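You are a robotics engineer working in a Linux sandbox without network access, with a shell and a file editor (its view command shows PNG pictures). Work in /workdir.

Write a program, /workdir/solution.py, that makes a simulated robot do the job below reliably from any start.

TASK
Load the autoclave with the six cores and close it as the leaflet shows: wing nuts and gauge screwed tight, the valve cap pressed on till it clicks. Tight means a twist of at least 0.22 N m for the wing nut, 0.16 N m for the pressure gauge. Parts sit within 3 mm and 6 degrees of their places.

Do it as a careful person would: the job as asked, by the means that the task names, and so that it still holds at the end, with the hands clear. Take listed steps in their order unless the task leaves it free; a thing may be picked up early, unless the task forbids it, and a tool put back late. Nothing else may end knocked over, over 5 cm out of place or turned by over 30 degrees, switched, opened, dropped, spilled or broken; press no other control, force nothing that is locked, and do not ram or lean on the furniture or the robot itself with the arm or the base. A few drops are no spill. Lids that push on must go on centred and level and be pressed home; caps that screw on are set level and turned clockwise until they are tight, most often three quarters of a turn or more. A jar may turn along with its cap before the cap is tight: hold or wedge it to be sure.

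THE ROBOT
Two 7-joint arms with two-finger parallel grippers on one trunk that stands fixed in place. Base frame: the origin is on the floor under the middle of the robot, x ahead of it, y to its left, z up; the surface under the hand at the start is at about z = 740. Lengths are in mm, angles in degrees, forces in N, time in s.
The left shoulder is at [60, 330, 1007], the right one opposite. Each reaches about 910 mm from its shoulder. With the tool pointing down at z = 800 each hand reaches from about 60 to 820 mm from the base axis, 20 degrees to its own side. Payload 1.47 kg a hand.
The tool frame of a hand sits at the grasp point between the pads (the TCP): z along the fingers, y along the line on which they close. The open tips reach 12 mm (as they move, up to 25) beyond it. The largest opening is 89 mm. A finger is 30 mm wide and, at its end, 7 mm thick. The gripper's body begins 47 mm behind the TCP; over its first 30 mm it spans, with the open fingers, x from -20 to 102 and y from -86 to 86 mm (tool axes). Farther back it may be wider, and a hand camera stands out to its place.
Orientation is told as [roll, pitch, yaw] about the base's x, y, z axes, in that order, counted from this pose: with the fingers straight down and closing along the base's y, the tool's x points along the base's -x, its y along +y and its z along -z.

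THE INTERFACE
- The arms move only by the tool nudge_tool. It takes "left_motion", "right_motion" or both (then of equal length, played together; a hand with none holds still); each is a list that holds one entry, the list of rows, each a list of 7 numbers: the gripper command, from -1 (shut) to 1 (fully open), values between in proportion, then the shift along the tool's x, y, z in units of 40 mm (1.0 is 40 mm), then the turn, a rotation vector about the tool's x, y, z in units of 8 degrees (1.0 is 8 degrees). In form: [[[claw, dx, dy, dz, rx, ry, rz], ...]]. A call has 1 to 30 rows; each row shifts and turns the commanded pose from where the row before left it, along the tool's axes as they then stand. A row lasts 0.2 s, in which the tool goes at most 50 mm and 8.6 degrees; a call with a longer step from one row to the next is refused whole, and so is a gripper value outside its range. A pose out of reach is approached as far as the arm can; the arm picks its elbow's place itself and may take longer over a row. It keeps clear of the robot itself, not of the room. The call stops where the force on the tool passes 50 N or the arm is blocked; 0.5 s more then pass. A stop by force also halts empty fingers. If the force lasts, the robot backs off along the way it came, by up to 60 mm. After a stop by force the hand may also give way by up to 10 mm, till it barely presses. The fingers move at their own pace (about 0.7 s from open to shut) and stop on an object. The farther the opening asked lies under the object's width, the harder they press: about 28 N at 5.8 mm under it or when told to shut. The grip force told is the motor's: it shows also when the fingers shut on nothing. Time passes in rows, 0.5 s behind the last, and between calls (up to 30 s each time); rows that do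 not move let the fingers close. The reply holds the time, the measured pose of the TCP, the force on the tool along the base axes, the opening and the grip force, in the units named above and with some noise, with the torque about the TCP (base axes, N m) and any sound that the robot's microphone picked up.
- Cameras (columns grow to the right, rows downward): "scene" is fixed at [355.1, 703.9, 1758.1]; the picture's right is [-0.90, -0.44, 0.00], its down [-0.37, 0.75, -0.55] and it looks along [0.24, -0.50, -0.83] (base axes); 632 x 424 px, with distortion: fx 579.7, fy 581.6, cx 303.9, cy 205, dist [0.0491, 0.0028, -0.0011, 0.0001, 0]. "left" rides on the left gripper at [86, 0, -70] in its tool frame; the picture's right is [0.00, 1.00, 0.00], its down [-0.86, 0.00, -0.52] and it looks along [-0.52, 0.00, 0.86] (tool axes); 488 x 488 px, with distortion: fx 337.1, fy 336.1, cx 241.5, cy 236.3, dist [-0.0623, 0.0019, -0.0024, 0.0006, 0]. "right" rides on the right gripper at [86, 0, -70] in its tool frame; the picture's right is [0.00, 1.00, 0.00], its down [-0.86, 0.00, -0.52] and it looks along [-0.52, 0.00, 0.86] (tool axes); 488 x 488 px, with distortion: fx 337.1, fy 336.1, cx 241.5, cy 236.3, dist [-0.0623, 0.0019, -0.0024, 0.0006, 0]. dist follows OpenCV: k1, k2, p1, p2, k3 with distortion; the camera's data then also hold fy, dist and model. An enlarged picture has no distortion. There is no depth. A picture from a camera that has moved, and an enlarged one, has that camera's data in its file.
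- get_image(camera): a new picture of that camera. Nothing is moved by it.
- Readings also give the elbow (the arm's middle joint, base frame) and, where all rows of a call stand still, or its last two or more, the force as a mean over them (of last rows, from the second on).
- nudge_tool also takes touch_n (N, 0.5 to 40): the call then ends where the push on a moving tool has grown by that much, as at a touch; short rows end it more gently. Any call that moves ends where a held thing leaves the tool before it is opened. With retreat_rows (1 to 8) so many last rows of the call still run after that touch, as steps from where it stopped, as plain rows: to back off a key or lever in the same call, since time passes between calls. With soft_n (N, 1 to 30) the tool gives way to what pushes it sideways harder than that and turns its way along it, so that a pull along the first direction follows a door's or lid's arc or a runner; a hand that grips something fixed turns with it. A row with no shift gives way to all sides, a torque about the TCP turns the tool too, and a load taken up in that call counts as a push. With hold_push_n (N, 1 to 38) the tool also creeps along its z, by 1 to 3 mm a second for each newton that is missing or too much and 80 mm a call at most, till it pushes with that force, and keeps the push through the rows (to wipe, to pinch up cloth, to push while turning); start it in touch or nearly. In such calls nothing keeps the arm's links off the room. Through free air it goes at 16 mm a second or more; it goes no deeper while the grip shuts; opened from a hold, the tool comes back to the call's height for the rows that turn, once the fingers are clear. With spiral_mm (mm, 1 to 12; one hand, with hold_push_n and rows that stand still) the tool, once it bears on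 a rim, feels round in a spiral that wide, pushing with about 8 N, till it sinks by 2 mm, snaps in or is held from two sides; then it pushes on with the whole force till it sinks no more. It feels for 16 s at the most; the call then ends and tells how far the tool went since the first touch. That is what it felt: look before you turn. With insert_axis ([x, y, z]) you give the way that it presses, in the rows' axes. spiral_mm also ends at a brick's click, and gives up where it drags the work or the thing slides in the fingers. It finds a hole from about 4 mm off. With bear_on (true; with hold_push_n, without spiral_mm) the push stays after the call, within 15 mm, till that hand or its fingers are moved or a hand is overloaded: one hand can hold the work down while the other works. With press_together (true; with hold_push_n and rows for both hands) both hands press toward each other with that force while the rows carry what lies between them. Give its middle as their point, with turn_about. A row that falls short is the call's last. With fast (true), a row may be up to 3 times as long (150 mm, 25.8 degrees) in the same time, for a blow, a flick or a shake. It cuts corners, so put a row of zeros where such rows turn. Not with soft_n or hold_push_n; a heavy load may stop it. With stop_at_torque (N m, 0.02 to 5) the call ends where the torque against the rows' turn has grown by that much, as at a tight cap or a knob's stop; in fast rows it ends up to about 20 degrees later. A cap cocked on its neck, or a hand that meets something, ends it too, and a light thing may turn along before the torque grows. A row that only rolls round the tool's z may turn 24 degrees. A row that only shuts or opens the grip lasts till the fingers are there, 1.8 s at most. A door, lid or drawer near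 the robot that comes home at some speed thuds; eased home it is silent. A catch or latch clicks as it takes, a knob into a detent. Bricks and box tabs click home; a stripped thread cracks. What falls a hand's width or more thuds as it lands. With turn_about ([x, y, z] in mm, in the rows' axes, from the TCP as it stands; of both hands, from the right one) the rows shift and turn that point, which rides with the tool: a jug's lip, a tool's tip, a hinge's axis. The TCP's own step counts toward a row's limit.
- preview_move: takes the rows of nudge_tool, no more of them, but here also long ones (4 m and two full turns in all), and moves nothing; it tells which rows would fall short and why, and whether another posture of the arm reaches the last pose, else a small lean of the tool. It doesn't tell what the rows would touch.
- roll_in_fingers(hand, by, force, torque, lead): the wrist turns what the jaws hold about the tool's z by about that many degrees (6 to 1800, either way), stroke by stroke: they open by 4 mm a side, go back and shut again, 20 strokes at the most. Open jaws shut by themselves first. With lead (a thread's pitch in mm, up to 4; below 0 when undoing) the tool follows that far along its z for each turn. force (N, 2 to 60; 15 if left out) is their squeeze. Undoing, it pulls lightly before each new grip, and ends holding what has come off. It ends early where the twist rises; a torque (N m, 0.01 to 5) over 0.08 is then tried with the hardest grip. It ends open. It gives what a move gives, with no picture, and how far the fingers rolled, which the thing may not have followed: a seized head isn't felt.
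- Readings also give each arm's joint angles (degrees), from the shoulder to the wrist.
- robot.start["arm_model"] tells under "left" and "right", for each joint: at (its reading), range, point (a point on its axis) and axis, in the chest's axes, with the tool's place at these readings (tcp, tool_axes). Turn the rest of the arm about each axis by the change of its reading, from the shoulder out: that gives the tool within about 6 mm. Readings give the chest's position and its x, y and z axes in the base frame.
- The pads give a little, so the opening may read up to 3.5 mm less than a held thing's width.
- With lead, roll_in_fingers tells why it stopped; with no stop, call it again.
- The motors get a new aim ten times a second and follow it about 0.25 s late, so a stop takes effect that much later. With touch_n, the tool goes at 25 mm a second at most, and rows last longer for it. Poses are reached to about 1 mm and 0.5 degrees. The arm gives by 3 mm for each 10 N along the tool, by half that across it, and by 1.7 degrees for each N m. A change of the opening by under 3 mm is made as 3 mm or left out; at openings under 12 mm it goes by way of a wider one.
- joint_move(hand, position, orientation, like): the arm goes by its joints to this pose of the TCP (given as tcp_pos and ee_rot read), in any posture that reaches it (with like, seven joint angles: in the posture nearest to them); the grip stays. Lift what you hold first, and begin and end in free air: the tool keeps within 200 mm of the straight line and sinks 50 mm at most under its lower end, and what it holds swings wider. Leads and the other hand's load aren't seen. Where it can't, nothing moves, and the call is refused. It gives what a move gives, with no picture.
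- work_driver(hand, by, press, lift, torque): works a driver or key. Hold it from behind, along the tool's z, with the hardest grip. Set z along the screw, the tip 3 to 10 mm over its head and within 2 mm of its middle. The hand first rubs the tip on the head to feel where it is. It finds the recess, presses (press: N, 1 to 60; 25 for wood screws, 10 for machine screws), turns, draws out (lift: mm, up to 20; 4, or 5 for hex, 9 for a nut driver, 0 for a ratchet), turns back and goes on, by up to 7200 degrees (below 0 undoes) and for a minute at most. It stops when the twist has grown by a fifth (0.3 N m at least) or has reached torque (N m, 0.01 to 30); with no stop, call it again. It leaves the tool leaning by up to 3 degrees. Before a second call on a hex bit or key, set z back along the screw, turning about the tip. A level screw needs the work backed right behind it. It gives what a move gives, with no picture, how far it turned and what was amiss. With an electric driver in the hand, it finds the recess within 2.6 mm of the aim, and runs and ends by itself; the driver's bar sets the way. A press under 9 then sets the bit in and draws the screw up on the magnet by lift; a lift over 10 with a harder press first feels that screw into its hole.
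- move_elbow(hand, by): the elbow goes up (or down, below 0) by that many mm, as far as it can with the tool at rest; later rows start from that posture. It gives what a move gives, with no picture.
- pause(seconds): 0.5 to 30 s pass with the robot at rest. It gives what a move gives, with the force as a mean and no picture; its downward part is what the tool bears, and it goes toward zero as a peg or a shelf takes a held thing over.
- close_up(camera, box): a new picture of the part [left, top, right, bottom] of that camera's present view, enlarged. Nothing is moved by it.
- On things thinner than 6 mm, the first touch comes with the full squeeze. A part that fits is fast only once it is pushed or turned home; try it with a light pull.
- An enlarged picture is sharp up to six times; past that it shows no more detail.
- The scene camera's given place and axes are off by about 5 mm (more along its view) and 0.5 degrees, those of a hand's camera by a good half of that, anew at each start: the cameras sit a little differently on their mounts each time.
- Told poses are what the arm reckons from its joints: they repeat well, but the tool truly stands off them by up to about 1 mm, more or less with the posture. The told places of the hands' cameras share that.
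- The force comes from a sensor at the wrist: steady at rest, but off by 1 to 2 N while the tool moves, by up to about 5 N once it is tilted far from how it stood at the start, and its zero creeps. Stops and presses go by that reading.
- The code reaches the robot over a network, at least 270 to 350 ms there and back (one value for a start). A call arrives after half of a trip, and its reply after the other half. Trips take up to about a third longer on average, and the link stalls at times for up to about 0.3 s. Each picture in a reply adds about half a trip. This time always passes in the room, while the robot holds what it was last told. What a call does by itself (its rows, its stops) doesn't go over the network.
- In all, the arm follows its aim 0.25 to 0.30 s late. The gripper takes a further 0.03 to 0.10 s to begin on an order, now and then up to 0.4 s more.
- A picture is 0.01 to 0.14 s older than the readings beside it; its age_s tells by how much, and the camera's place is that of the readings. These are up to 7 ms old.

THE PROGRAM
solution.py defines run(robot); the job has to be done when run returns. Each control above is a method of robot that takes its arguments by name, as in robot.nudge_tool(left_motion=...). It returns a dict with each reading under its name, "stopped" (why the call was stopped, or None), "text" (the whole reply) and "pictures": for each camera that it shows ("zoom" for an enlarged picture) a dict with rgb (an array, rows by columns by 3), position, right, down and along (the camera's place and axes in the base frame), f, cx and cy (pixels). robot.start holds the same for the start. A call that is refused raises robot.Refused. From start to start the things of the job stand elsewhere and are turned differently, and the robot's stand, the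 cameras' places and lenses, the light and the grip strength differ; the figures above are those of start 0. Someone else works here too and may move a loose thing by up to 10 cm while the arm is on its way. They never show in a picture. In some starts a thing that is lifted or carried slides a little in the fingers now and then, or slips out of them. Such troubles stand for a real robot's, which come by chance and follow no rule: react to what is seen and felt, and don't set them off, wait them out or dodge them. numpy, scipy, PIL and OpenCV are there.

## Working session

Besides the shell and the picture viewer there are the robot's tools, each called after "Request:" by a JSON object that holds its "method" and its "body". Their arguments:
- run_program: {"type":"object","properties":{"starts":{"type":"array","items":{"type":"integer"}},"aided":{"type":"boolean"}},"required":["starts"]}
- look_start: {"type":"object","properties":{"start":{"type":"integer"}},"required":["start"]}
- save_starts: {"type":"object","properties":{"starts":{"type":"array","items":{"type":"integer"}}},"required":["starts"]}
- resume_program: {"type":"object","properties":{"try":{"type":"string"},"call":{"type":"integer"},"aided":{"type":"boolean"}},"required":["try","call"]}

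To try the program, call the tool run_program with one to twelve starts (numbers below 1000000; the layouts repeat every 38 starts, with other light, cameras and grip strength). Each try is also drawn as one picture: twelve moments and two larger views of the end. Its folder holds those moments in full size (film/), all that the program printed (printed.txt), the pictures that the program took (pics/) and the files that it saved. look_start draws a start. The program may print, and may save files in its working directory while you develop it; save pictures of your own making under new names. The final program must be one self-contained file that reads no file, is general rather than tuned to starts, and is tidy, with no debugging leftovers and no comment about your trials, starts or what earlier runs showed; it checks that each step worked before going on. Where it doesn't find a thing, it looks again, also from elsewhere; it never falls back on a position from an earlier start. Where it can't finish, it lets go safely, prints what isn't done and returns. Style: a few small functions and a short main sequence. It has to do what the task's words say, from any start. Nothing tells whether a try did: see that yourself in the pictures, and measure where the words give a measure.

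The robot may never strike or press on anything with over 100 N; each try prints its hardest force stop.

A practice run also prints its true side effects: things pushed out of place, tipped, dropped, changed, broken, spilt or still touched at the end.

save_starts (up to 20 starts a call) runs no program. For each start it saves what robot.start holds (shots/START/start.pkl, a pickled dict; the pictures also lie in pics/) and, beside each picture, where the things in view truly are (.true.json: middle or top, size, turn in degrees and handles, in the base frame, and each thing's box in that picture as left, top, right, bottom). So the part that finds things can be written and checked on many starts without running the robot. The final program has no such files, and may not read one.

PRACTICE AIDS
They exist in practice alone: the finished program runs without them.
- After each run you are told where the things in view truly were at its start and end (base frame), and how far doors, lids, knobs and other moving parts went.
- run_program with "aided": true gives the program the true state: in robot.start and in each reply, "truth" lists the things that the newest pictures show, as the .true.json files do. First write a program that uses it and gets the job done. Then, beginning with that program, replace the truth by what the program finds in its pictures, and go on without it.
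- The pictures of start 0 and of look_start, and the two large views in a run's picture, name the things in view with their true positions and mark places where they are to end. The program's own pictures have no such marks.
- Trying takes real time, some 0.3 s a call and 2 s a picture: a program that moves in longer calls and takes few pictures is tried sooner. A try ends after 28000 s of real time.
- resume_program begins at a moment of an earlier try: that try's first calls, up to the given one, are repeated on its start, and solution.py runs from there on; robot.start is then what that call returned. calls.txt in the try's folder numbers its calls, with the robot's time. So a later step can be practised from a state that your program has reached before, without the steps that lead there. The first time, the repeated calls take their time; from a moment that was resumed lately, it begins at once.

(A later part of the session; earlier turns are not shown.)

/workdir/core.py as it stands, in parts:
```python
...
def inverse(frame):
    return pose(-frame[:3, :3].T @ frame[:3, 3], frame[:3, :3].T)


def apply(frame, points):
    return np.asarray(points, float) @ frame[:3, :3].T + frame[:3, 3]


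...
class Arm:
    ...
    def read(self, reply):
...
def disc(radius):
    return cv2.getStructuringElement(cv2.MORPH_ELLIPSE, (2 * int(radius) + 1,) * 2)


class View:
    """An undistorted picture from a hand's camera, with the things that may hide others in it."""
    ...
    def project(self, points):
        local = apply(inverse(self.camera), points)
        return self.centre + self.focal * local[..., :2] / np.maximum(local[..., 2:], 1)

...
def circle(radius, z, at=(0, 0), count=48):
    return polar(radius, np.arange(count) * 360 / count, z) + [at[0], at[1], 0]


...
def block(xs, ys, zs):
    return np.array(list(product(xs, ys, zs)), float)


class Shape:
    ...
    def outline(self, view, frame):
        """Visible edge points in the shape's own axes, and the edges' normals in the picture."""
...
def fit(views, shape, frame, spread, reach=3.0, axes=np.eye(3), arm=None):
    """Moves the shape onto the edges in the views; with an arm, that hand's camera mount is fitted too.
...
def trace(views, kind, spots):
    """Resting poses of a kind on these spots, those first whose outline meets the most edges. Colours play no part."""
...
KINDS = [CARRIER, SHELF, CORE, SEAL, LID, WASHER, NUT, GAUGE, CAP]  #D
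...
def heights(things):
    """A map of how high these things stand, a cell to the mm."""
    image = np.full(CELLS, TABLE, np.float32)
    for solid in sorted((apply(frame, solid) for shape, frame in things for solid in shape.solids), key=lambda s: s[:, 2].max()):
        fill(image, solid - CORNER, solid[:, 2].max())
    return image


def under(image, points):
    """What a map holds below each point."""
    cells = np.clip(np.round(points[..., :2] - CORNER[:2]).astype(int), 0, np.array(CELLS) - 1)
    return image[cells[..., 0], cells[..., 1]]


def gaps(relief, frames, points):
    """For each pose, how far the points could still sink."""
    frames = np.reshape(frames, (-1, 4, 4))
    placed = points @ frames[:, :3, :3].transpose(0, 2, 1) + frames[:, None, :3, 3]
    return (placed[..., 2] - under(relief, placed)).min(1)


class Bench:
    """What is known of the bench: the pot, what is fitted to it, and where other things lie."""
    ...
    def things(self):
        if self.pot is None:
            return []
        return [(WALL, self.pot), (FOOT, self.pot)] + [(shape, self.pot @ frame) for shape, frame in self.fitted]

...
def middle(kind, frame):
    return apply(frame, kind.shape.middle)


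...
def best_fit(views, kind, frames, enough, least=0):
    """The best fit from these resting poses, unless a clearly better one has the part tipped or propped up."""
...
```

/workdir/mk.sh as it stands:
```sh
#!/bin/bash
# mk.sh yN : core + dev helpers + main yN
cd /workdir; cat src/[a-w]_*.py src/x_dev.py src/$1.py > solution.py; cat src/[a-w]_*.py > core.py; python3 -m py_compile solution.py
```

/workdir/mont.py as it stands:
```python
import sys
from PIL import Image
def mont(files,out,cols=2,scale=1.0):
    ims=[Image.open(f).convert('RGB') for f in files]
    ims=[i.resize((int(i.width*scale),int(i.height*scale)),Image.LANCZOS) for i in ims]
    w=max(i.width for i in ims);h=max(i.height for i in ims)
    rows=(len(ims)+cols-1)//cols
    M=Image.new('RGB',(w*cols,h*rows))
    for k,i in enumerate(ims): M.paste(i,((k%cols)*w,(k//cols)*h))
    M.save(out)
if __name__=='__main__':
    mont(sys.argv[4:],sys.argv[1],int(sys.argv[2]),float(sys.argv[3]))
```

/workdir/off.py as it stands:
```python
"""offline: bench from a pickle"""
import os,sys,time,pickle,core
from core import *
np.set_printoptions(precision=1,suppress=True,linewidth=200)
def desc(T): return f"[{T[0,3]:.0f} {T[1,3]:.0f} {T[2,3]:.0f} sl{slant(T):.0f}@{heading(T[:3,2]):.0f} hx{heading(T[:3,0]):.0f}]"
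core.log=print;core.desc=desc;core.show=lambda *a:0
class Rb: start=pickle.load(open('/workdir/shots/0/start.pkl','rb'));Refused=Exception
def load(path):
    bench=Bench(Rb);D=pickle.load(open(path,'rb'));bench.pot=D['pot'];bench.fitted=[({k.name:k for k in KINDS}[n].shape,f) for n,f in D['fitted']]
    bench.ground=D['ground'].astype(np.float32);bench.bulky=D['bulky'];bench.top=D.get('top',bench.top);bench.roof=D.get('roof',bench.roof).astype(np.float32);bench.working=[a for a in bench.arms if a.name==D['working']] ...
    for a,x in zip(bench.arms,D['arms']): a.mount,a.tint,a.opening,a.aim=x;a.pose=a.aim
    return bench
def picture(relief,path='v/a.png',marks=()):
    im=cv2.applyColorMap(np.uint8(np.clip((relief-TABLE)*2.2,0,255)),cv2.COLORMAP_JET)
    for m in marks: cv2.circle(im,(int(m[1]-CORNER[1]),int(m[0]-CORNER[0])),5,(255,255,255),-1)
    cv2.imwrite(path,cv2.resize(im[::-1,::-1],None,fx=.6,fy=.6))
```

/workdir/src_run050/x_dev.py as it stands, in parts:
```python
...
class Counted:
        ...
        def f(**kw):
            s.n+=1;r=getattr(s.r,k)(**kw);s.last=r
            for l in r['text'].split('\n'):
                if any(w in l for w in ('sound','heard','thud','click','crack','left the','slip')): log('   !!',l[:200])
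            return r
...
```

Request:
{"method": "run_program", "body": {"starts": [0,2,3,4,5,7,8,9,10,12,14,17], "aided": true}}

```text
start 0: the program ran to its end; ended at 448 s after 240 calls; force stops 0; side effects: none; picture: runs/051_start0/film.png
truly, at the start (base frame, mm): lower carrier middle [702.0, 234.0, 779.0], turned 91.0 degrees; core shelf middle [563.0, 230.0, 754.0], turned -80.0 degrees; concrete core middle [428.0, 194.0, 752.0], turned -5.0 degrees; concrete core middle [394.0, 127.0, 752.0], turned 60.0 degrees; concrete core middle [764.0, 63.0, 752.0], turned -125.0 degrees; concrete core middle [496.0, 324.0, 752.0], turned 135.0 degrees; concrete core middle [356.0, 270.0, 752.0], turned 90.0 degrees; concrete core middle [487.0, 398.0, 752.0], turned -171.0 degrees; red seal middle [672.0, 415.0, 744.0], turned -92.0 degrees; autoclave lid middle [734.0, -139.0, 760.0], turned 88.0 degrees; thick washer middle [435.0, -113.0, 757.0], turned -98.0 degrees; thick washer middle [428.0, -163.0, 757.0], turned -98.0 degrees; thick washer middle [421.0, -212.0, 757.0], turned -98.0 degrees; thick washer middle [413.0, -262.0, 757.0], turned -98.0 degrees; wing nut middle [382.0, 57.0, 748.0], turned 174.0 degrees; wing nut middle [426.0, -48.0, 748.0], turned 67.0 degrees
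truly, at the end (base frame, mm): lower carrier middle [548.0, 59.0, 799.0], turned 150.0 degrees; core shelf middle [548.0, 58.0, 808.0], turned 150.0 degrees; concrete core middle [533.0, 83.0, 810.0], turned -74.0 degrees; concrete core middle [394.0, 127.0, 752.0], turned 60.0 degrees; concrete core middle [764.0, 63.0, 752.0], turned -125.0 degrees; concrete core middle [496.0, 324.0, 752.0], turned 135.0 degrees; concrete core middle [356.0, 270.0, 752.0], turned 90.0 degrees; concrete core middle [575.0, 58.0, 810.0], turned 76.0 degrees; red seal middle [672.0, 415.0, 744.0], turned -92.0 degrees; autoclave lid middle [734.0, -139.0, 760.0], turned 88.0 degrees; thick washer middle [435.0, -113.0, 757.0], turned -98.0 degrees; thick washer middle [428.0, -163.0, 757.0], turned -98.0 degrees; thick washer middle [421.0, -212.0, 757.0], turned -98.0 degrees; thick washer middle [413.0, -262.0, 757.0], turned -98.0 degrees; wing nut middle [382.0, 57.0, 748.0], turned 174.0 degrees; wing nut middle [426.0, -48.0, 748.0], turned 67.0 degrees

start 2: the program ran to its end; ended at 591 s after 307 calls; force stops 0; side effects: none; picture: runs/051_start2/film.png
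truly, at the start (base frame, mm): lower carrier middle [596.0, 152.0, 779.0], turned -146.0 degrees; core shelf middle [356.0, 168.0, 754.0], turned 64.0 degrees; concrete core middle [462.0, 391.0, 752.0], turned 59.0 degrees; concrete core middle [473.0, 214.0, 752.0], turned 146.0 degrees; concrete core middle [383.0, -19.0, 752.0], turned 167.0 degrees; concrete core middle [378.0, 406.0, 752.0], turned 138.0 degrees; concrete core middle [444.0, 499.0, 752.0], turned 161.0 degrees; concrete core middle [387.0, 340.0, 752.0], turned 52.0 degrees; red seal middle [588.0, 337.0, 744.0], turned 45.0 degrees; autoclave lid middle [720.0, -217.0, 760.0], turned -86.0 degrees; thick washer middle [349.0, -211.0, 757.0], turned -88.0 degrees; thick washer middle [351.0, -261.0, 757.0], turned -88.0 degrees; thick washer middle [352.0, -311.0, 757.0], turned -88.0 degrees; thick washer middle [354.0, -361.0, 757.0], turned -88.0 degrees; wing nut middle [464.0, -118.0, 748.0], turned 138.0 degrees; wing nut middle [560.0, -250.0, 748.0], turned -58.0 degrees
truly, at the end (base frame, mm): lower carrier middle [596.0, 152.0, 779.0], turned -146.0 degrees; core shelf middle [356.0, 168.0, 754.0], turned 64.0 degrees; concrete core middle [462.0, 391.0, 752.0], turned 59.0 degrees; concrete core middle [473.0, 214.0, 752.0], turned 146.0 degrees; concrete core middle [383.0, -19.0, 752.0], turned 167.0 degrees; concrete core middle [378.0, 406.0, 752.0], turned 138.0 degrees; concrete core middle [444.0, 499.0, 752.0], turned 161.0 degrees; concrete core middle [387.0, 340.0, 752.0], turned 52.0 degrees; red seal middle [497.0, 9.0, 844.0], turned 37.0 degrees; autoclave lid middle [498.0, 10.0, 868.0], turned -91.0 degrees; thick washer middle [352.0, -311.0, 757.0],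 turned -88.0 degrees; thick washer middle [354.0, -361.0, 757.0], turned -88.0 degrees; wing nut middle [548.0, 16.0, 861.0], turned 116.0 degrees; wing nut middle [560.0, -250.0, 748.0], turned -58.0 degrees; wing nut middle [688.0, -95.0, 748.0], turned -56.0 degrees; wing nut middle [297.0, -340.0, 748.0], turned -122.0 degrees

start 3: the program ran to its end; ended at 282 s after 155 calls; force stops 0; side effects: none; picture: runs/051_start3/film.png
truly, at the start (base frame, mm): lower carrier middle [746.0, 103.0, 779.0], turned -67.0 degrees; core shelf middle [510.0, 213.0, 754.0], turned -30.0 degrees; concrete core middle [405.0, 314.0, 752.0], turned 107.0 degrees; concrete core middle [523.0, 481.0, 752.0], turned 154.0 degrees; concrete core middle [403.0, 120.0, 752.0], turned -94.0 degrees; concrete core middle [653.0, 393.0, 752.0], turned -37.0 degrees; concrete core middle [535.0, 422.0, 752.0], turned -136.0 degrees; concrete core middle [472.0, 346.0, 752.0], turned -171.0 degrees; red seal middle [666.0, 253.0, 744.0], turned -171.0 degrees; autoclave lid middle [604.0, -215.0, 760.0], turned 178.0 degrees; thick washer middle [433.0, -194.0, 757.0], turned -100.0 degrees; thick washer middle [424.0, -243.0, 757.0], turned -100.0 degrees; thick washer middle [416.0, -292.0, 757.0], turned -100.0 degrees; thick washer middle [407.0, -341.0, 757.0], turned -100.0 degrees; wing nut middle [461.0, 86.0, 748.0], turned 38.0 degrees; wing nut middle [493.0, 31.0, 748.0], turned 131.0 degrees
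truly, at the end (base frame, mm): lower carrier middle [599.0, 10.0, 799.0], turned 149.0 degrees; core shelf middle [510.0, 213.0, 754.0], turned -30.0 degrees; concrete core middle [405.0, 314.0, 752.0], turned 107.0 degrees; concrete core middle [523.0, 481.0, 752.0], turned 154.0 degrees; concrete core middle [403.0, 120.0, 752.0], turned -94.0 degrees; concrete core middle [653.0, 393.0, 752.0], turned -37.0 degrees; concrete core middle [610.0, 28.0, 779.0], turned 145.0 degrees; concrete core middle [472.0, 346.0, 752.0], turned -171.0 degrees; red seal middle [666.0, 253.0, 744.0], turned -171.0 degrees; autoclave lid middle [604.0, -215.0, 760.0], turned 178.0 degrees; thick washer middle [433.0, -194.0, 757.0], turned -100.0 degrees; thick washer middle [424.0, -243.0, 757.0], turned -100.0 degrees; thick washer middle [416.0, -292.0, 757.0], turned -100.0 degrees; thick washer middle [407.0, -341.0, 757.0], turned -100.0 degrees; wing nut middle [461.0, 86.0, 748.0], turned 38.0 degrees; wing nut middle [493.0, 31.0, 748.0], turned 131.0 degrees

start 4: the program ran to its end; ended at 656 s after 337 calls; force stops 0; side effects: none; picture: runs/051_start4/film.png
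truly, at the start (base frame, mm): lower carrier middle [734.0, 130.0, 779.0], turned 94.0 degrees; core shelf middle [437.0, -22.0, 754.0], turned -176.0 degrees; concrete core middle [631.0, 469.0, 752.0], turned 84.0 degrees; concrete core middle [517.0, 169.0, 752.0], turned -22.0 degrees; concrete core middle [570.0, 371.0, 752.0], turned -156.0 degrees; concrete core middle [461.0, 332.0, 752.0], turned -83.0 degrees; concrete core middle [398.0, 169.0, 752.0], turned -60.0 degrees; concrete core middle [733.0, 215.0, 752.0], turned -30.0 degrees; red seal middle [712.0, 323.0, 744.0], turned -100.0 degrees; autoclave lid middle [668.0, -238.0, 760.0], turned -86.0 degrees; thick washer middle [434.0, -145.0, 757.0], turned -92.0 degrees; thick washer middle [432.0, -194.0, 757.0], turned -92.0 degrees; thick washer middle [430.0, -244.0, 757.0], turned -92.0 degrees; thick washer middle [428.0, -294.0, 757.0], turned -92.0 degrees; wing nut middle [625.0, -113.0, 748.0], turned 47.0 degrees; wing nut middle [501.0, -375.0, 748.0], turned 129.0 degrees
truly, at the end (base frame, mm): lower carrier middle [734.0, 130.0, 779.0], turned 94.0 degrees; core shelf middle [437.0, -22.0, 754.0], turned -176.0 degrees; concrete core middle [631.0, 469.0, 752.0], turned 84.0 degrees; concrete core middle [517.0, 169.0, 752.0], turned -22.0 degrees; concrete core middle [570.0, 371.0, 752.0], turned -156.0 degrees; concrete core middle [461.0, 332.0, 752.0], turned -83.0 degrees; concrete core middle [398.0, 169.0, 752.0], turned -60.0 degrees; concrete core middle [733.0, 215.0, 752.0], turned -30.0 degrees; red seal middle [598.0, 9.0, 844.0], turned -120.0 degrees; autoclave lid middle [598.0, 10.0, 868.0], turned -90.0 degrees; thick washer middle [645.0, 57.0, 856.0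], turned 173.0 degrees; thick washer middle [433.0, -195.0, 757.0], turned -92.0 degrees; thick washer middle [629.0, -12.0, 856.0], turned -26.0 degrees; thick washer middle [429.0, -295.0, 757.0], turned -92.0 degrees; wing nut middle [595.0, 49.0, 865.0], turned 49.0 degrees; wing nut middle [501.0, -375.0, 748.0], turned 129.0 degrees

start 5: the program ran to its end; ended at 649 s after 328 calls; force stops 0; side effects: none; picture: runs/051_start5/film.png
truly, at the start (base frame, mm): lower carrier middle [642.0, 22.0, 779.0], turned -82.0 degrees; core shelf middle [412.0, 106.0, 754.0], turned 8.0 degrees; concrete core middle [358.0, 221.0, 752.0], turned 43.0 degrees; concrete core middle [609.0, 196.0, 752.0], turned 106.0 degrees; concrete core middle [300.0, -37.0, 752.0], turned -55.0 degrees; concrete core middle [307.0, 61.0, 752.0], turned -38.0 degrees; concrete core middle [452.0, 355.0, 752.0], turned 21.0 degrees; concrete core middle [557.0, 135.0, 752.0], turned -129.0 degrees; red seal middle [636.0, 346.0, 744.0], turned 72.0 degrees; autoclave lid middle [556.0, -285.0, 760.0], turned -147.0 degrees; thick washer middle [336.0, -215.0, 757.0], turned -101.0 degrees; thick washer middle [327.0, -265.0, 757.0], turned -101.0 degrees; thick washer middle [318.0, -314.0, 757.0], turned -101.0 degrees; thick washer middle [308.0, -363.0, 757.0], turned -101.0 degrees; wing nut middle [296.0, -130.0, 748.0], turned 92.0 degrees; wing nut middle [678.0, -335.0, 748.0], turned 82.0 degrees
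truly, at the end (base frame, mm): lower carrier middle [642.0, 22.0, 779.0], turned -82.0 degrees; core shelf middle [412.0, 106.0, 754.0], turned 8.0 degrees; concrete core middle [358.0, 221.0, 752.0], turned 43.0 degrees; concrete core middle [609.0, 196.0, 752.0], turned 106.0 degrees; concrete core middle [300.0, -37.0, 752.0], turned -55.0 degrees; concrete core middle [307.0, 61.0, 752.0], turned -38.0 degrees; concrete core middle [452.0, 355.0, 752.0], turned 21.0 degrees; concrete core middle [557.0, 135.0, 752.0], turned -129.0 degrees; red seal middle [498.0, -89.0, 844.0], turned -33.0 degrees; autoclave lid middle [498.0, -89.0, 868.0], turned -90.0 degrees; thick washer middle [336.0, -215.0, 757.0], turned -101.0 degrees; thick washer middle [545.0, -43.0, 856.0], turned -100.0 degrees; thick washer middle [466.0, -84.0, 856.0], turned -109.0 degrees; thick washer middle [308.0, -363.0, 757.0], turned -101.0 degrees; wing nut middle [500.0, -51.0, 865.0], turned -47.0 degrees; wing nut middle [678.0, -335.0, 748.0], turned 82.0 degrees

start 7: the program ran to its end; ended at 514 s after 284 calls; force stops 0; side effects: none; picture: runs/051_start7/film.png
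truly, at the start (base frame, mm): lower carrier middle [615.0, 101.0, 779.0], turned 125.0 degrees; core shelf middle [415.0, 121.0, 754.0], turned 0.0 degrees; concrete core middle [357.0, 328.0, 752.0], turned 113.0 degrees; concrete core middle [366.0, -27.0, 752.0], turned -26.0 degrees; concrete core middle [724.0, -22.0, 752.0], turned -98.0 degrees; concrete core middle [511.0, 209.0, 752.0], turned -94.0 degrees; concrete core middle [737.0, 140.0, 752.0], turned 23.0 degrees; concrete core middle [578.0, 248.0, 752.0], turned 90.0 degrees; red seal middle [694.0, 325.0, 744.0], turned -94.0 degrees; autoclave lid middle [596.0, -253.0, 760.0], turned -12.0 degrees; thick washer middle [358.0, -189.0, 757.0], turned -88.0 degrees; thick washer middle [360.0, -239.0, 757.0], turned -88.0 degrees; thick washer middle [362.0, -289.0, 757.0], turned -88.0 degrees; thick washer middle [364.0, -339.0, 757.0], turned -88.0 degrees; wing nut middle [434.0, -64.0, 748.0], turned -107.0 degrees; wing nut middle [629.0, -502.0, 748.0], turned -177.0 degrees
truly, at the end (base frame, mm): lower carrier middle [615.0, 101.0, 779.0], turned 125.0 degrees; core shelf middle [415.0, 121.0, 754.0], turned 0.0 degrees; concrete core middle [357.0, 328.0, 752.0], turned 113.0 degrees; concrete core middle [366.0, -27.0, 752.0], turned -26.0 degrees; concrete core middle [724.0, -22.0, 752.0], turned -98.0 degrees; concrete core middle [511.0, 209.0, 752.0], turned -94.0 degrees; concrete core middle [737.0, 140.0, 752.0], turned 23.0 degrees; concrete core middle [578.0, 248.0, 752.0], turned 90.0 degrees; red seal middle [548.0, -40.0, 844.0], turned 157.0 degrees; autoclave lid middle [548.0, -40.0, 868.0], turned -90.0 degrees; thick washer middle [358.0, -189.0, 757.0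], turned -88.0 degrees; thick washer middle [594.0, 7.0, 856.0], turned -90.0 degrees; thick washer middle [545.0, -10.0, 856.0], turned 79.0 degrees; thick washer middle [364.0, -339.0, 757.0], turned -88.0 degrees; wing nut middle [434.0, -64.0, 748.0], turned -107.0 degrees; wing nut middle [562.0, -47.0, 862.0], turned -120.0 degrees

start 8: the program ran to its end; ended at 361 s after 203 calls; force stops 0; side effects: none; picture: runs/051_start8/film.png
truly, at the start (base frame, mm): lower carrier middle [585.0, 128.0, 779.0], turned 3.0 degrees; core shelf middle [386.0, 127.0, 754.0], turned 115.0 degrees; concrete core middle [347.0, 234.0, 752.0], turned 177.0 degrees; concrete core middle [472.0, 251.0, 752.0], turned -65.0 degrees; concrete core middle [401.0, 302.0, 752.0], turned -17.0 degrees; concrete core middle [413.0, 386.0, 752.0], turned -114.0 degrees; concrete core middle [687.0, 124.0, 752.0], turned 30.0 degrees; concrete core middle [335.0, 314.0, 752.0], turned -166.0 degrees; red seal middle [649.0, 373.0, 744.0], turned -89.0 degrees; autoclave lid middle [525.0, -246.0, 760.0], turned -175.0 degrees; thick washer middle [337.0, -191.0, 757.0], turned -94.0 degrees; thick washer middle [333.0, -241.0, 757.0], turned -94.0 degrees; thick washer middle [329.0, -291.0, 757.0], turned -94.0 degrees; thick washer middle [326.0, -341.0, 757.0], turned -94.0 degrees; wing nut middle [392.0, -27.0, 748.0], turned -8.0 degrees; wing nut middle [685.0, -232.0, 748.0], turned 52.0 degrees
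truly, at the end (base frame, mm): lower carrier middle [498.0, -39.0, 799.0], turned 30.0 degrees; core shelf middle [386.0, 127.0, 754.0], turned 115.0 degrees; concrete core middle [347.0, 234.0, 752.0], turned 177.0 degrees; concrete core middle [472.0, 251.0, 752.0], turned -65.0 degrees; concrete core middle [401.0, 302.0, 752.0], turned -17.0 degrees; concrete core middle [526.0, -40.0, 776.0], turned 147.0 degrees; concrete core middle [483.0, -14.0, 778.0], turned -161.0 degrees; concrete core middle [335.0, 314.0, 752.0], turned -166.0 degrees; red seal middle [649.0, 373.0, 744.0], turned -89.0 degrees; autoclave lid middle [525.0, -246.0, 760.0], turned -175.0 degrees; thick washer middle [337.0, -191.0, 757.0], turned -94.0 degrees; thick washer middle [333.0, -241.0, 757.0], turned -94.0 degrees; thick washer middle [329.0, -291.0, 757.0], turned -94.0 degrees; thick washer middle [326.0, -341.0, 757.0], turned -94.0 degrees; wing nut middle [392.0, -27.0, 748.0], turned -8.0 degrees; wing nut middle [685.0, -232.0, 748.0], turned 52.0 degrees

start 9: the program ran to its end; ended at 588 s after 310 calls; force stops 0; side effects: none; picture: runs/051_start9/film.png
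truly, at the start (base frame, mm): lower carrier middle [436.0, 203.0, 779.0], turned 179.0 degrees; core shelf middle [321.0, -5.0, 754.0], turned 164.0 degrees; concrete core middle [584.0, 223.0, 752.0], turned 48.0 degrees; concrete core middle [446.0, 351.0, 752.0], turned -87.0 degrees; concrete core middle [288.0, 115.0, 752.0], turned -85.0 degrees; concrete core middle [467.0, 298.0, 752.0], turned 38.0 degrees; concrete core middle [326.0, 346.0, 752.0], turned -58.0 degrees; concrete core middle [343.0, 117.0, 752.0], turned 101.0 degrees; red seal middle [627.0, 332.0, 744.0], turned 176.0 degrees; autoclave lid middle [640.0, -187.0, 760.0], turned -72.0 degrees; thick washer middle [345.0, -165.0, 757.0], turned -90.0 degrees; thick washer middle [345.0, -215.0, 757.0], turned -90.0 degrees; thick washer middle [345.0, -265.0, 757.0], turned -90.0 degrees; thick washer middle [345.0, -315.0, 757.0], turned -90.0 degrees; wing nut middle [288.0, -267.0, 748.0], turned 47.0 degrees; wing nut middle [444.0, -293.0, 748.0], turned 98.0 degrees
truly, at the end (base frame, mm): lower carrier middle [436.0, 203.0, 779.0], turned 179.0 degrees; core shelf middle [321.0, -5.0, 754.0], turned 164.0 degrees; concrete core middle [584.0, 223.0, 752.0], turned 48.0 degrees; concrete core middle [446.0, 351.0, 752.0], turned -87.0 degrees; concrete core middle [288.0, 115.0, 752.0], turned -85.0 degrees; concrete core middle [467.0, 298.0, 752.0], turned 38.0 degrees; concrete core middle [326.0, 346.0, 752.0], turned -58.0 degrees; concrete core middle [343.0, 117.0, 752.0], turned 101.0 degrees; red seal middle [498.0, 9.0, 844.0], turned -114.0 degrees; autoclave lid middle [498.0, 11.0, 868.0], turned -90.0 degrees; thick washer middle [345.0, -165.0, 757.0], turned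 -90.0 degrees; thick washer middle [522.0, -17.0, 856.0], turned -176.0 degrees; thick washer middle [545.0, 57.0, 856.0], turned -44.0 degrees; thick washer middle [345.0, -315.0, 757.0], turned -90.0 degrees; wing nut middle [509.0, 36.0, 862.0], turned 163.0 degrees; wing nut middle [444.0, -293.0, 748.0], turned 98.0 degrees

start 10: the program ran to its end; ended at 366 s after 201 calls; force stops 0; side effects: none; picture: runs/051_start10/film.png
truly, at the start (base frame, mm): lower carrier middle [617.0, 144.0, 779.0], turned -80.0 degrees; core shelf middle [391.0, 71.0, 754.0], turned 27.0 degrees; concrete core middle [715.0, 109.0, 752.0], turned -154.0 degrees; concrete core middle [334.0, 321.0, 752.0], turned -122.0 degrees; concrete core middle [615.0, 280.0, 752.0], turned 122.0 degrees; concrete core middle [681.0, 288.0, 752.0], turned -122.0 degrees; concrete core middle [721.0, 182.0, 752.0], turned -179.0 degrees; concrete core middle [496.0, 319.0, 752.0], turned -82.0 degrees; red seal middle [398.0, 216.0, 744.0], turned -81.0 degrees; autoclave lid middle [583.0, -249.0, 760.0], turned 179.0 degrees; thick washer middle [369.0, -249.0, 757.0], turned -69.0 degrees; thick washer middle [386.0, -296.0, 757.0], turned -69.0 degrees; thick washer middle [404.0, -343.0, 757.0], turned -69.0 degrees; thick washer middle [421.0, -390.0, 757.0], turned -69.0 degrees; wing nut middle [416.0, -463.0, 748.0], turned 164.0 degrees; wing nut middle [489.0, -413.0, 748.0], turned -84.0 degrees
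truly, at the end (base frame, mm): lower carrier middle [549.0, -40.0, 799.0], turned -90.0 degrees; core shelf middle [391.0, 71.0, 754.0], turned 27.0 degrees; concrete core middle [715.0, 109.0, 752.0], turned -154.0 degrees; concrete core middle [536.0, -15.0, 778.0], turned -173.0 degrees; concrete core middle [615.0, 280.0, 752.0], turned 122.0 degrees; concrete core middle [681.0, 288.0, 752.0], turned -122.0 degrees; concrete core middle [577.0, -39.0, 776.0], turned 153.0 degrees; concrete core middle [496.0, 319.0, 752.0], turned -82.0 degrees; red seal middle [398.0, 216.0, 744.0], turned -81.0 degrees; autoclave lid middle [583.0, -249.0, 760.0], turned 179.0 degrees; thick washer middle [369.0, -249.0, 757.0], turned -69.0 degrees; thick washer middle [386.0, -296.0, 757.0], turned -69.0 degrees; thick washer middle [404.0, -343.0, 757.0], turned -69.0 degrees; thick washer middle [421.0, -390.0, 757.0], turned -69.0 degrees; wing nut middle [416.0, -463.0, 748.0], turned 164.0 degrees; wing nut middle [489.0, -413.0, 748.0], turned -84.0 degrees

start 12: the program ran to its end; ended at 599 s after 316 calls; force stops 0; side effects: none; picture: runs/051_start12/film.png
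truly, at the start (base frame, mm): lower carrier middle [656.0, 174.0, 779.0], turned -7.0 degrees; core shelf middle [477.0, 250.0, 754.0], turned 116.0 degrees; concrete core middle [500.0, 381.0, 752.0], turned 27.0 degrees; concrete core middle [485.0, 145.0, 752.0], turned -154.0 degrees; concrete core middle [414.0, 94.0, 752.0], turned -132.0 degrees; concrete core middle [429.0, 422.0, 752.0], turned -124.0 degrees; concrete core middle [735.0, 18.0, 752.0], turned -101.0 degrees; concrete core middle [367.0, 286.0, 752.0], turned -55.0 degrees; red seal middle [647.0, 376.0, 744.0], turned 95.0 degrees; autoclave lid middle [713.0, -170.0, 760.0], turned 69.0 degrees; thick washer middle [375.0, -143.0, 757.0], turned -98.0 degrees; thick washer middle [368.0, -193.0, 757.0], turned -98.0 degrees; thick washer middle [361.0, -242.0, 757.0], turned -98.0 degrees; thick washer middle [354.0, -292.0, 757.0], turned -98.0 degrees; wing nut middle [655.0, 63.0, 748.0], turned 30.0 degrees; wing nut middle [582.0, -177.0, 748.0], turned 77.0 degrees
truly, at the end (base frame, mm): lower carrier middle [548.0, 9.0, 799.0], turned 150.0 degrees; core shelf middle [548.0, 10.0, 808.0], turned 31.0 degrees; concrete core middle [500.0, 381.0, 752.0], turned 27.0 degrees; concrete core middle [575.0, 10.0, 810.0], turned 95.0 degrees; concrete core middle [414.0, 94.0, 752.0], turned -132.0 degrees; concrete core middle [533.0, 35.0, 810.0], turned 67.0 degrees; concrete core middle [735.0, 18.0, 752.0], turned -101.0 degrees; concrete core middle [534.0, -16.0, 812.0], turned -118.0 degrees; red seal middle [647.0, 376.0, 744.0], turned 95.0 degrees; autoclave lid middle [713.0, -170.0, 760.0], turned 69.0 degrees; thick washer middle [375.0, -143.0, 757.0], turned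 -98.0 degrees; thick washer middle [368.0, -193.0, 757.0], turned -98.0 degrees; thick washer middle [361.0, -242.0, 757.0], turned -98.0 degrees; thick washer middle [354.0, -292.0, 757.0], turned -98.0 degrees; wing nut middle [655.0, 63.0, 748.0], turned 30.0 degrees; wing nut middle [582.0, -177.0, 748.0], turned 77.0 degrees

start 14: the program ran to its end; ended at 759 s after 393 calls; force stops 0; side effects: none; picture: runs/051_start14/film.png
truly, at the start (base frame, mm): lower carrier middle [697.0, 87.0, 779.0], turned 179.0 degrees; core shelf middle [517.0, 230.0, 754.0], turned 115.0 degrees; concrete core middle [473.0, 128.0, 752.0], turned 179.0 degrees; concrete core middle [484.0, 40.0, 752.0], turned -148.0 degrees; concrete core middle [601.0, 60.0, 752.0], turned -142.0 degrees; concrete core middle [421.0, 106.0, 752.0], turned 61.0 degrees; concrete core middle [439.0, -26.0, 752.0], turned -81.0 degrees; concrete core middle [734.0, 379.0, 752.0], turned 167.0 degrees; red seal middle [676.0, 237.0, 744.0], turned -167.0 degrees; autoclave lid middle [796.0, -282.0, 760.0], turned -101.0 degrees; thick washer middle [480.0, -312.0, 757.0], turned -99.0 degrees; thick washer middle [472.0, -361.0, 757.0], turned -99.0 degrees; thick washer middle [465.0, -411.0, 757.0], turned -99.0 degrees; thick washer middle [457.0, -460.0, 757.0], turned -99.0 degrees; wing nut middle [377.0, -180.0, 748.0], turned 7.0 degrees; wing nut middle [427.0, -406.0, 748.0], turned -70.0 degrees
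truly, at the end (base frame, mm): lower carrier middle [697.0, 87.0, 779.0], turned 179.0 degrees; core shelf middle [517.0, 230.0, 754.0], turned 115.0 degrees; concrete core middle [473.0, 128.0, 752.0], turned 179.0 degrees; concrete core middle [484.0, 40.0, 752.0], turned -148.0 degrees; concrete core middle [601.0, 60.0, 752.0], turned -142.0 degrees; concrete core middle [421.0, 106.0, 752.0], turned 61.0 degrees; concrete core middle [439.0, -26.0, 752.0], turned -81.0 degrees; concrete core middle [734.0, 379.0, 752.0], turned 167.0 degrees; red seal middle [598.0, -90.0, 844.0], turned -102.0 degrees; autoclave lid middle [598.0, -90.0, 868.0], turned -90.0 degrees; thick washer middle [645.0, -43.0, 856.0], turned -57.0 degrees; thick washer middle [472.0, -361.0, 757.0], turned -99.0 degrees; thick washer middle [564.0, -86.0, 856.0], turned 62.0 degrees; thick washer middle [457.0, -460.0, 757.0], turned -99.0 degrees; wing nut middle [377.0, -180.0, 748.0], turned 7.0 degrees; wing nut middle [427.0, -406.0, 748.0], turned -70.0 degrees

start 17: the program ran to its end; ended at 658 s after 340 calls; force stops 0; side effects: clave gauge on the floor; picture: runs/051_start17/film.png
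truly, at the start (base frame, mm): lower carrier middle [743.0, 12.0, 779.0], turned 0.0 degrees; core shelf middle [372.0, -52.0, 754.0], turned -45.0 degrees; concrete core middle [614.0, 487.0, 752.0], turned -127.0 degrees; concrete core middle [362.0, 340.0, 752.0], turned 166.0 degrees; concrete core middle [631.0, 161.0, 752.0], turned -150.0 degrees; concrete core middle [411.0, 489.0, 752.0], turned 97.0 degrees; concrete core middle [416.0, 160.0, 752.0], turned -145.0 degrees; concrete core middle [546.0, 458.0, 752.0], turned -94.0 degrees; red seal middle [516.0, 247.0, 744.0], turned 97.0 degrees; autoclave lid middle [641.0, -181.0, 760.0], turned 81.0 degrees; thick washer middle [395.0, -165.0, 757.0], turned -90.0 degrees; thick washer middle [395.0, -215.0, 757.0], turned -90.0 degrees; thick washer middle [395.0, -265.0, 757.0], turned -90.0 degrees; thick washer middle [395.0, -315.0, 757.0], turned -90.0 degrees; wing nut middle [492.0, -409.0, 748.0], turned -148.0 degrees; wing nut middle [708.0, -413.0, 748.0], turned -143.0 degrees
truly, at the end (base frame, mm): lower carrier middle [743.0, 12.0, 779.0], turned 0.0 degrees; core shelf middle [372.0, -52.0, 754.0], turned -45.0 degrees; concrete core middle [614.0, 487.0, 752.0], turned -127.0 degrees; concrete core middle [362.0, 340.0, 752.0], turned 166.0 degrees; concrete core middle [631.0, 161.0, 752.0], turned -150.0 degrees; concrete core middle [411.0, 489.0, 752.0], turned 97.0 degrees; concrete core middle [416.0, 160.0, 752.0], turned -145.0 degrees; concrete core middle [546.0, 458.0, 752.0], turned -94.0 degrees; red seal middle [549.0, 10.0, 844.0], turned 153.0 degrees; autoclave lid middle [549.0, 10.0, 868.0], turned -90.0 degrees; thick washer middle [573.0, -11.0, 856.0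], turned -132.0 degrees; thick washer middle [395.0, -216.0, 757.0], turned -90.0 degrees; thick washer middle [395.0, -266.0, 757.0], turned -90.0 degrees; thick washer middle [595.0, 57.0, 856.0], turned -31.0 degrees; wing nut middle [492.0, -409.0, 748.0], turned -148.0 degrees; wing nut middle [708.0, -413.0, 748.0], turned -143.0 degrees
```

```bash
cd /workdir; grep -H -E "MODE|SPILT|TROUBLE" runs/051*/log.txt | sed 's/runs.051_//; s/.log.txt//' | tr '\n' ';' | tr -s ' '; F=""; for d in runs/051*; do f=$(ls $d/*stray1*.jpg | tail -1); F="$F $f"; done; python3 mont.py v/a.png 4 0.5 $F
```

```text
start0: 75 MODE 1;start0: 232 SPILT core;start10: 75 MODE 0;start10: 189 SPILT core;start12: 75 MODE 1;start12: 303 SPILT core;start14: 76 MODE 2;start14: 224 SPILT washer;start14: 250 SPILT wing nut;start14: 278 SPILT valve cap;start14: 385 SPILT gauge;start17: 75 MODE 2;start17: 130 TROUBLE the jaws have missed the lid;start17: 248 SPILT washer;start17: 278 SPILT wing nut;start17: 307 SPILT valve cap;start17: 333 SPILT gauge;start2: 75 MODE 2;start2: 221 SPILT washer;start2: 251 SPILT wing nut;start2: 279 SPILT valve cap;start2: 301 TROUBLE the hand's move was cut short;start3: 75 MODE 0;start3: 146 SPILT core;start4: 75 MODE 2;start4: 219 SPILT washer;start4: 246 SPILT wing nut;start4: 273 SPILT valve cap;start4: 330 SPILT gauge;start5: 75 MODE 3;start5: 214 SPILT washer;start5: 244 SPILT wing nut;start5: 272 SPILT valve cap;start5: 319 SPILT gauge;start7: 75 MODE 2;start7: 231 SPILT washer;start7: 257 SPILT wing nut;start7: 278 TROUBLE the hand's move was cut short;start8: 75 MODE 0;start8: 98 TROUBLE the carrier has left the hand;start8: 194 SPILT core;start9: 75 MODE 3;start9: 214 SPILT washer;start9: 244 SPILT wing nut;start9: 274 SPILT valve cap;start9: 303 SPILT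 gauge;
```

View /workdir/v/a.png

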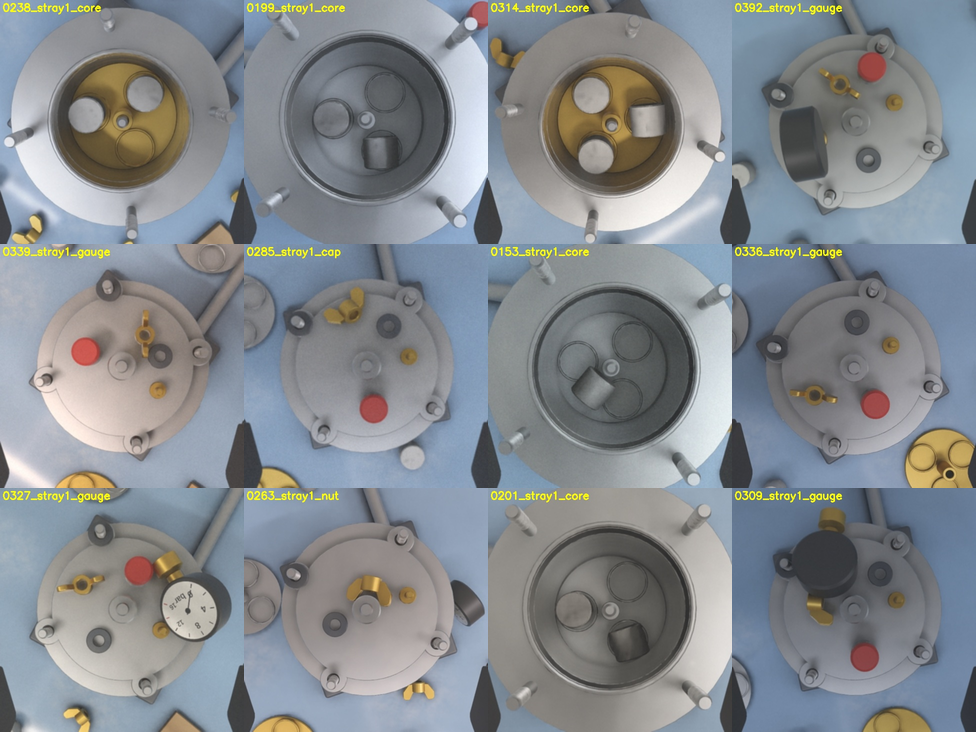

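```bash
cd /workdir; cat > t26.py <<'E'
"""stray search on dumps: t26.py pattern [kind]"""
from off import *
import glob
K={k.name:k for k in KINDS}
core.log=lambda *a:0
def rebuilt(path):
    D=pickle.load(open(path,'rb'));b=Bench(Rb);b.pot=D['pot'];b.fitted=[(K[n].shape,f) for n,f in D['fitted']];a=b.arms[0];a.width=88.8;V=[]
    for d in D['views']:
        a.pose=d['hand'];c=d['camera']
        v=View(dict(rgb=d['rgb'],position=c[:3,3],right=c[:3,0],down=c[:3,1],along=c[:3,2],f=d['f'],cx=d['c'][0],cy=d['c'][1]),a)
        v.rgb=d['rgb'].astype(np.float32);V.append(v)
    return D,b,V
NAME={'core':'core','washer':'washer','wing nut':'nut','valve cap':'cap','gauge':'gauge'}
if __name__=='__main__':
  ims=[]
  for path in sorted(glob.glob('runs/051_start%s/stray_*%s.pkl'%(sys.argv[1],sys.argv[2]))):
    D,b,V=rebuilt(path);kind=K[sys.argv[3] if len(sys.argv)>3 else D['kind']];t=time.time()
    shape,seat=[e for e in b.fitted if e[0].radius>45][-1];top=b.pot@seat
    spots=block(range(-75,76,3),range(-75,76,3),[0])+top[:3,3]
    spots[:,2]=under(cv2.dilate(heights(b.things()),disc(6)),spots)
    spots=spots[(np.abs(spots[:,2]-top[2,3]+3)<10)&(np.linalg.norm((spots-top[:3,3])[:,:2],axis=1)<76)]
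    C=trace(V,kind,spots);t1=time.time()-t
    for v in V: v.blockers+=b.things()
    F=[fit(V,kind.shape,f,(3,3,3,3,3,12),3) for f in C[:20]]
    i=int(np.argmax([f[1] for f in F]));fr,sh=best_fit(V,kind,[F[i][0]],0.8)
    T=[x for x in D['truth'] if NAME[kind.name] in x['name'] and np.linalg.norm(np.array(x['centre'])[:2]-b.pot[:2,3])<90]
    d=min([np.linalg.norm(np.array(x['centre'])-middle(kind,fr)) for x in T],default=-1)
    print(path[9:],len(spots),f'{t1:.0f}s {time.time()-t:.0f}s rank',i,'share',round(F[i][1],2),'->',round(sh,2),desc(inverse(b.pot)@fr),'off %.1f'%d,flush=True)
    im=V[1].rgb.astype(np.uint8).copy()
    for u in V[1].project(apply(fr,kind.shape.outline(V[1],fr)[0])): cv2.circle(im,tuple(np.round(u).astype(int).tolist()),2,(0,255,0),-1)
    cv2.imwrite('v/s_%s_%s.jpg'%(path.split('/')[1][9:],path.split('_')[-2]+kind.name[:2]),im[...,::-1])
E
./mk.sh y17; (timeout 550 python3 t26.py '*' core > v/o1.txt 2>&1 & timeout 550 python3 t26.py '*' none > v/o2.txt 2>&1; wait); cat v/o1.txt v/o2.txt
```

```text
start0/stray_0238_core.pkl 415 1s 3s rank 11 share 0.73 -> 0.73 [-14 24 -43 sl0@96 hx-6] off 1.0
start10/stray_0199_core.pkl 423 1s 3s rank 0 share 0.74 -> 0.73 [-13 36 -63 sl93@-82 hx8] off 1.8
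start12/stray_0314_core.pkl 302 1s 3s rank 4 share 0.78 -> 0.79 [-25 -20 -28 sl94@-28 hx61] off 1.4
start3/stray_0153_core.pkl 536 1s 3s rank 9 share 0.72 -> 0.9 [18 -5 -72 sl113@21 hx117] off 30.7
start8/stray_0201_core.pkl 418 1s 3s rank 7 share 0.77 -> 0.77 [-18 37 -63 sl95@-71 hx19] off 1.8
start0/stray_0164_none.pkl 533 1s 3s rank 5 share 0.64 -> 0.94 [18 -6 -37 sl124@22 hx115] off 28.9
start0/stray_0209_none.pkl 415 1s 3s rank 0 share 0.65 -> 0.7 [-10 -16 -32 sl128@-115 hx-32] off 28.3
start10/stray_0121_none.pkl 539 1s 3s rank 8 share 0.83 -> 0.79 [18 -5 -68 sl95@28 hx118] off -1.0
start10/stray_0168_none.pkl 423 1s 3s rank 6 share 0.68 -> 0.91 [-18 -13 -76 sl111@-69 hx21] off 51.9
start12/stray_0190_none.pkl 535 1s 3s rank 18 share 0.69 -> 0.88 [18 -5 -35 sl119@33 hx122] off 29.3
start12/stray_0234_none.pkl 414 1s 3s rank 5 share 0.63 -> 0.78 [-25 30 -34 sl112@-30 hx56] off 29.7
start12/stray_0282_none.pkl 302 0s 3s rank 3 share 0.61 -> 0.74 [-9 -14 -31 sl125@-109 hx-18] off 26.1
start14/stray_0203_none.pkl 1672 1s 3s rank 4 share 0.37 -> 0.26 [62 -34 1 sl1@-35 hx-5] off 83.2
start17/stray_0226_none.pkl 1665 1s 3s rank 2 share 0.44 -> 0.41 [65 -37 14 sl1@-154 hx1] off 86.7
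start2/stray_0198_none.pkl 1670 1s 3s rank 8 share 0.43 -> 0.47 [68 -29 19 sl20@-128 hx-1] off 80.2
start3/stray_0126_none.pkl 536 1s 2s rank 7 share 0.77 -> 0.81 [19 -5 -74 sl94@26 hx116] off -1.0
start4/stray_0197_none.pkl 1670 1s 3s rank 0 share 0.41 -> 0.39 [59 -25 31 sl18@-132 hx-1] off 75.6
start5/stray_0194_none.pkl 1675 1s 3s rank 1 share 0.38 -> 0.31 [62 -33 12 sl1@32 hx13] off 82.0
start7/stray_0211_none.pkl 1669 1s 3s rank 6 share 0.38 -> 0.3 [61 -34 13 sl1@-102 hx1] off 83.4
start8/stray_0115_none.pkl 536 1s 3s rank 2 share 0.69 -> 0.79 [15 -2 -68 sl114@17 hx113] off -1.0
start8/stray_0174_none.pkl 418 1s 3s rank 6 share 0.66 -> 0.96 [-22 -14 -75 sl115@-55 hx38] off 52.2
start9/stray_0192_none.pkl 1669 1s 3s rank 2 share 0.3 -> 0.38 [64 -41 26 sl45@-92 hx1] off 92.7
```

```bash
cd /workdir; python3 - <<'E'
s=open('t26.py').read()
a=s.index("    for v in V: v.blockers+=b.things()");b=s.index("    T=[x")
s=s[:a]+'''    H=heights(b.things())
    F=[fit(V,kind.shape,f,(3,3,3,3,3,12),3) for f in C[:30]]
    F=[(f,s-(gaps(H,f,kind.shape.corners)[0]<-6)) for f,s in F]
    i=int(np.argmax([f[1] for f in F]));fr,sh=best_fit(V,kind,[F[i][0]],0.8)
'''+s[b:]
s=s.replace("'off %.1f'%d,","'off %.1f'%d,'gap %.0f'%gaps(H,fr,kind.shape.corners)[0],")
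open('t26.py','w').write(s)
E
(timeout 550 python3 t26.py '*' core > v/o1.txt 2>&1;  for k in washer cap; do python3 t26.py '*' $k; done >> v/o1.txt ) & (timeout 550 python3 t26.py '*' none > v/o2.txt 2>&1; for k in nut gauge; do python3 t26.py '*' $k; done >> v/o2.txt);  wait; cat v/o1.txt v/o2.txt | sed 's/stray_//; s/.pkl//'
```

```text
start0/0238_core 415 1s 1s rank 11 share 0.75 -> 0.73 [-14 24 -43 sl0@84 hx-7] off 0.9 gap -0
start10/0199_core 423 1s 1s rank 0 share 0.69 -> 0.69 [-13 37 -63 sl93@-82 hx8] off 1.8 gap -2
start12/0314_core 302 0s 1s rank 13 share 0.78 -> 0.79 [-25 -20 -28 sl94@-29 hx61] off 1.4 gap -1
start3/0153_core 536 1s 2s rank 2 share 0.7 -> 0.86 [7 9 -61 sl95@59 hx150] off 1.2 gap -1
start8/0201_core 418 1s 2s rank 7 share 0.72 -> 0.73 [-18 37 -63 sl94@-71 hx19] off 2.1 gap -3
start14/0230_washer 1672 1s 2s rank 11 share 0.79 -> 0.7 [-34 4 14 sl1@169 hx-1] off 1.1 gap -0
start17/0254_washer 1665 1s 2s rank 3 share 0.76 -> 0.73 [26 -21 14 sl2@-157 hx3] off 1.9 gap -1
start2/0227_washer 1670 1s 2s rank 6 share 0.73 -> 0.72 [28 -24 14 sl2@165 hx0] off 0.8 gap -0
start4/0225_washer 1670 1s 2s rank 2 share 0.71 -> 0.66 [31 -21 15 sl1@155 hx-1] off 1.1 gap 0
start5/0220_washer 1675 1s 2s rank 3 share 0.75 -> 0.72 [-32 6 14 sl1@-142 hx-2] off 0.5 gap -0
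start7/0237_washer 1669 1s 2s rank 3 share 0.77 -> 0.74 [-3 29 16 sl1@178 hx10] off 2.9 gap 2
start9/0221_washer 1669 1s 2s rank 4 share 0.72 -> 0.71 [25 -27 12 sl2@177 hx5] off 1.5 gap -2
start14/0284_cap 1672 5s 5s rank 21 share 0.87 -> 0.89 [32 -29 39 sl171@-29 hx-2] off -1.0 gap -2
start17/0313_cap 1665 4s 5s rank 16 share 0.79 -> 0.8 [-6 30 37 sl175@102 hx115] off -1.0 gap -3
start2/0285_cap 1670 5s 5s rank 9 share 0.82 -> 0.82 [-33 3 14 sl3@-86 hx-5] off -1.0 gap -1
start4/0279_cap 1670 5s 5s rank 1 share 0.86 -> 0.87 [-33 1 40 sl176@148 hx-8] off -1.0 gap -1
start5/0278_cap 1675 5s 5s rank 19 share 0.94 -> 0.93 [35 2 37 sl174@22 hx2] off -1.0 gap -3
start9/0280_cap 1669 5s 6s rank 5 share 0.88 -> 0.85 [-38 1 37 sl180@-47 hx4] off -1.0 gap -3
start0/0164_none 533 1s 1s rank 0 share 0.62 -> 0.75 [22 -11 -36 sl109@60 hx151] off 28.1 gap -14
start0/0209_none 415 1s 1s rank 0 share 0.62 -> 0.6 [-10 -14 -32 sl97@-109 hx-19] off 28.3 gap -6
start10/0121_none 539 1s 1s rank 4 share 0.67 -> 0.69 [31 -1 -80 sl19@138 hx0] off -1.0 gap -9
start10/0168_none 423 1s 1s rank 4 share 0.63 -> 0.7 [-14 -11 -70 sl92@-87 hx3] off 49.1 gap -9
start12/0190_none 535 1s 2s rank 18 share 0.65 -> 0.82 [18 -4 -39 sl111@26 hx122] off 30.7 gap -17
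start12/0234_none 414 1s 2s rank 6 share 0.61 -> 0.71 [-8 -13 -33 sl106@-115 hx-24] off 26.7 gap -10
start12/0282_none 302 1s 2s rank 0 share 0.6 -> 0.68 [-9 -13 -31 sl96@-109 hx-19] off 26.5 gap -5
start14/0203_none 1672 1s 2s rank 14 share 0.31 -> 0.27 [55 -35 29 sl1@128 hx5] off 83.4 gap -4
start17/0226_none 1665 1s 2s rank 0 share 0.42 -> 0.39 [57 -35 32 sl5@-23 hx2] off 85.7 gap 18
start2/0198_none 1670 1s 2s rank 8 share 0.43 -> 0.47 [68 -29 19 sl20@-128 hx-1] off 80.2 gap 15
start3/0126_none 536 1s 2s rank 26 share 0.71 -> 0.74 [-19 15 -68 sl97@55 hx145] off -1.0 gap -9
start4/0197_none 1670 1s 2s rank 0 share 0.41 -> 0.39 [59 -25 31 sl18@-132 hx-1] off 75.6 gap 14
start5/0194_none 1675 1s 2s rank 1 share 0.4 -> 0.37 [62 -33 12 sl1@-162 hx4] off 82.3 gap -3
start7/0211_none 1669 1s 2s rank 6 share 0.38 -> 0.3 [63 -34 12 sl1@-113 hx-1] off 83.3 gap -2
start8/0115_none 536 1s 2s rank 9 share 0.66 -> 0.66 [29 -0 -81 sl16@142 hx2] off -1.0 gap -8
start8/0174_none 418 1s 2s rank 12 share 0.65 -> 0.75 [-23 16 -69 sl107@45 hx137] off 49.7 gap -13
start9/0192_none 1669 1s 2s rank 2 share 0.3 -> 0.38 [64 -41 26 sl45@-92 hx1] off 92.7 gap 7
start14/0257_nut 1672 18s 19s rank 0 share 0.88 -> 0.88 [33 -2 13 sl2@129 hx30] off -1.0 gap -2
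start17/0285_nut 1665 17s 18s rank 1 share 0.94 -> 0.95 [32 0 14 sl1@-9 hx34] off -1.0 gap -1
start2/0257_nut 1670 12s 13s rank 1 share 0.96 -> 0.96 [42 2 26 sl122@27 hx116] off 0.8 gap -1
start4/0252_nut 1670 14s 15s rank 0 share 0.87 -> 0.88 [-3 39 15 sl1@-5 hx49] off 0.9 gap 1
start5/0250_nut 1675 15s 15s rank 0 share 0.93 -> 0.92 [0 40 13 sl0@54 hx133] off 2.1 gap -1
start7/0263_nut 1669 14s 15s rank 24 share 0.4 -> 0.43 [60 -35 9 sl1@54 hx11] off 54.4 gap -5
start9/0250_nut 1669 13s 14s rank 5 share 0.76 -> 0.89 [16 35 21 sl90@-106 hx-17] off 1.8 gap -1
start14/0392_gauge 1672 27s 28s rank 0 share 0.96 -> 0.97 [2 37 13 sl1@160 hx165] off -1.0 gap -1
start17/0339_gauge 1665 27s 28s rank 19 share 0.45 -> 0.47 [72 -22 4 sl2@171 hx3] off -1.0 gap 3
start4/0336_gauge 1670 25s 26s rank 11 share 0.33 -> 0.35 [-71 -19 -2 sl2@-35 hx129] off -1.0 gap -2
start5/0327_gauge 1675 21s 22s rank 25 share 0.69 -> 0.69 [50 -6 33 sl91@-116 hx-26] off -1.0 gap 6
start9/0309_gauge 1669 20s 21s rank 8 share 0.68 -> 0.81 [82 1 19 sl75@162 hx-107] off -1.0 gap -1
```

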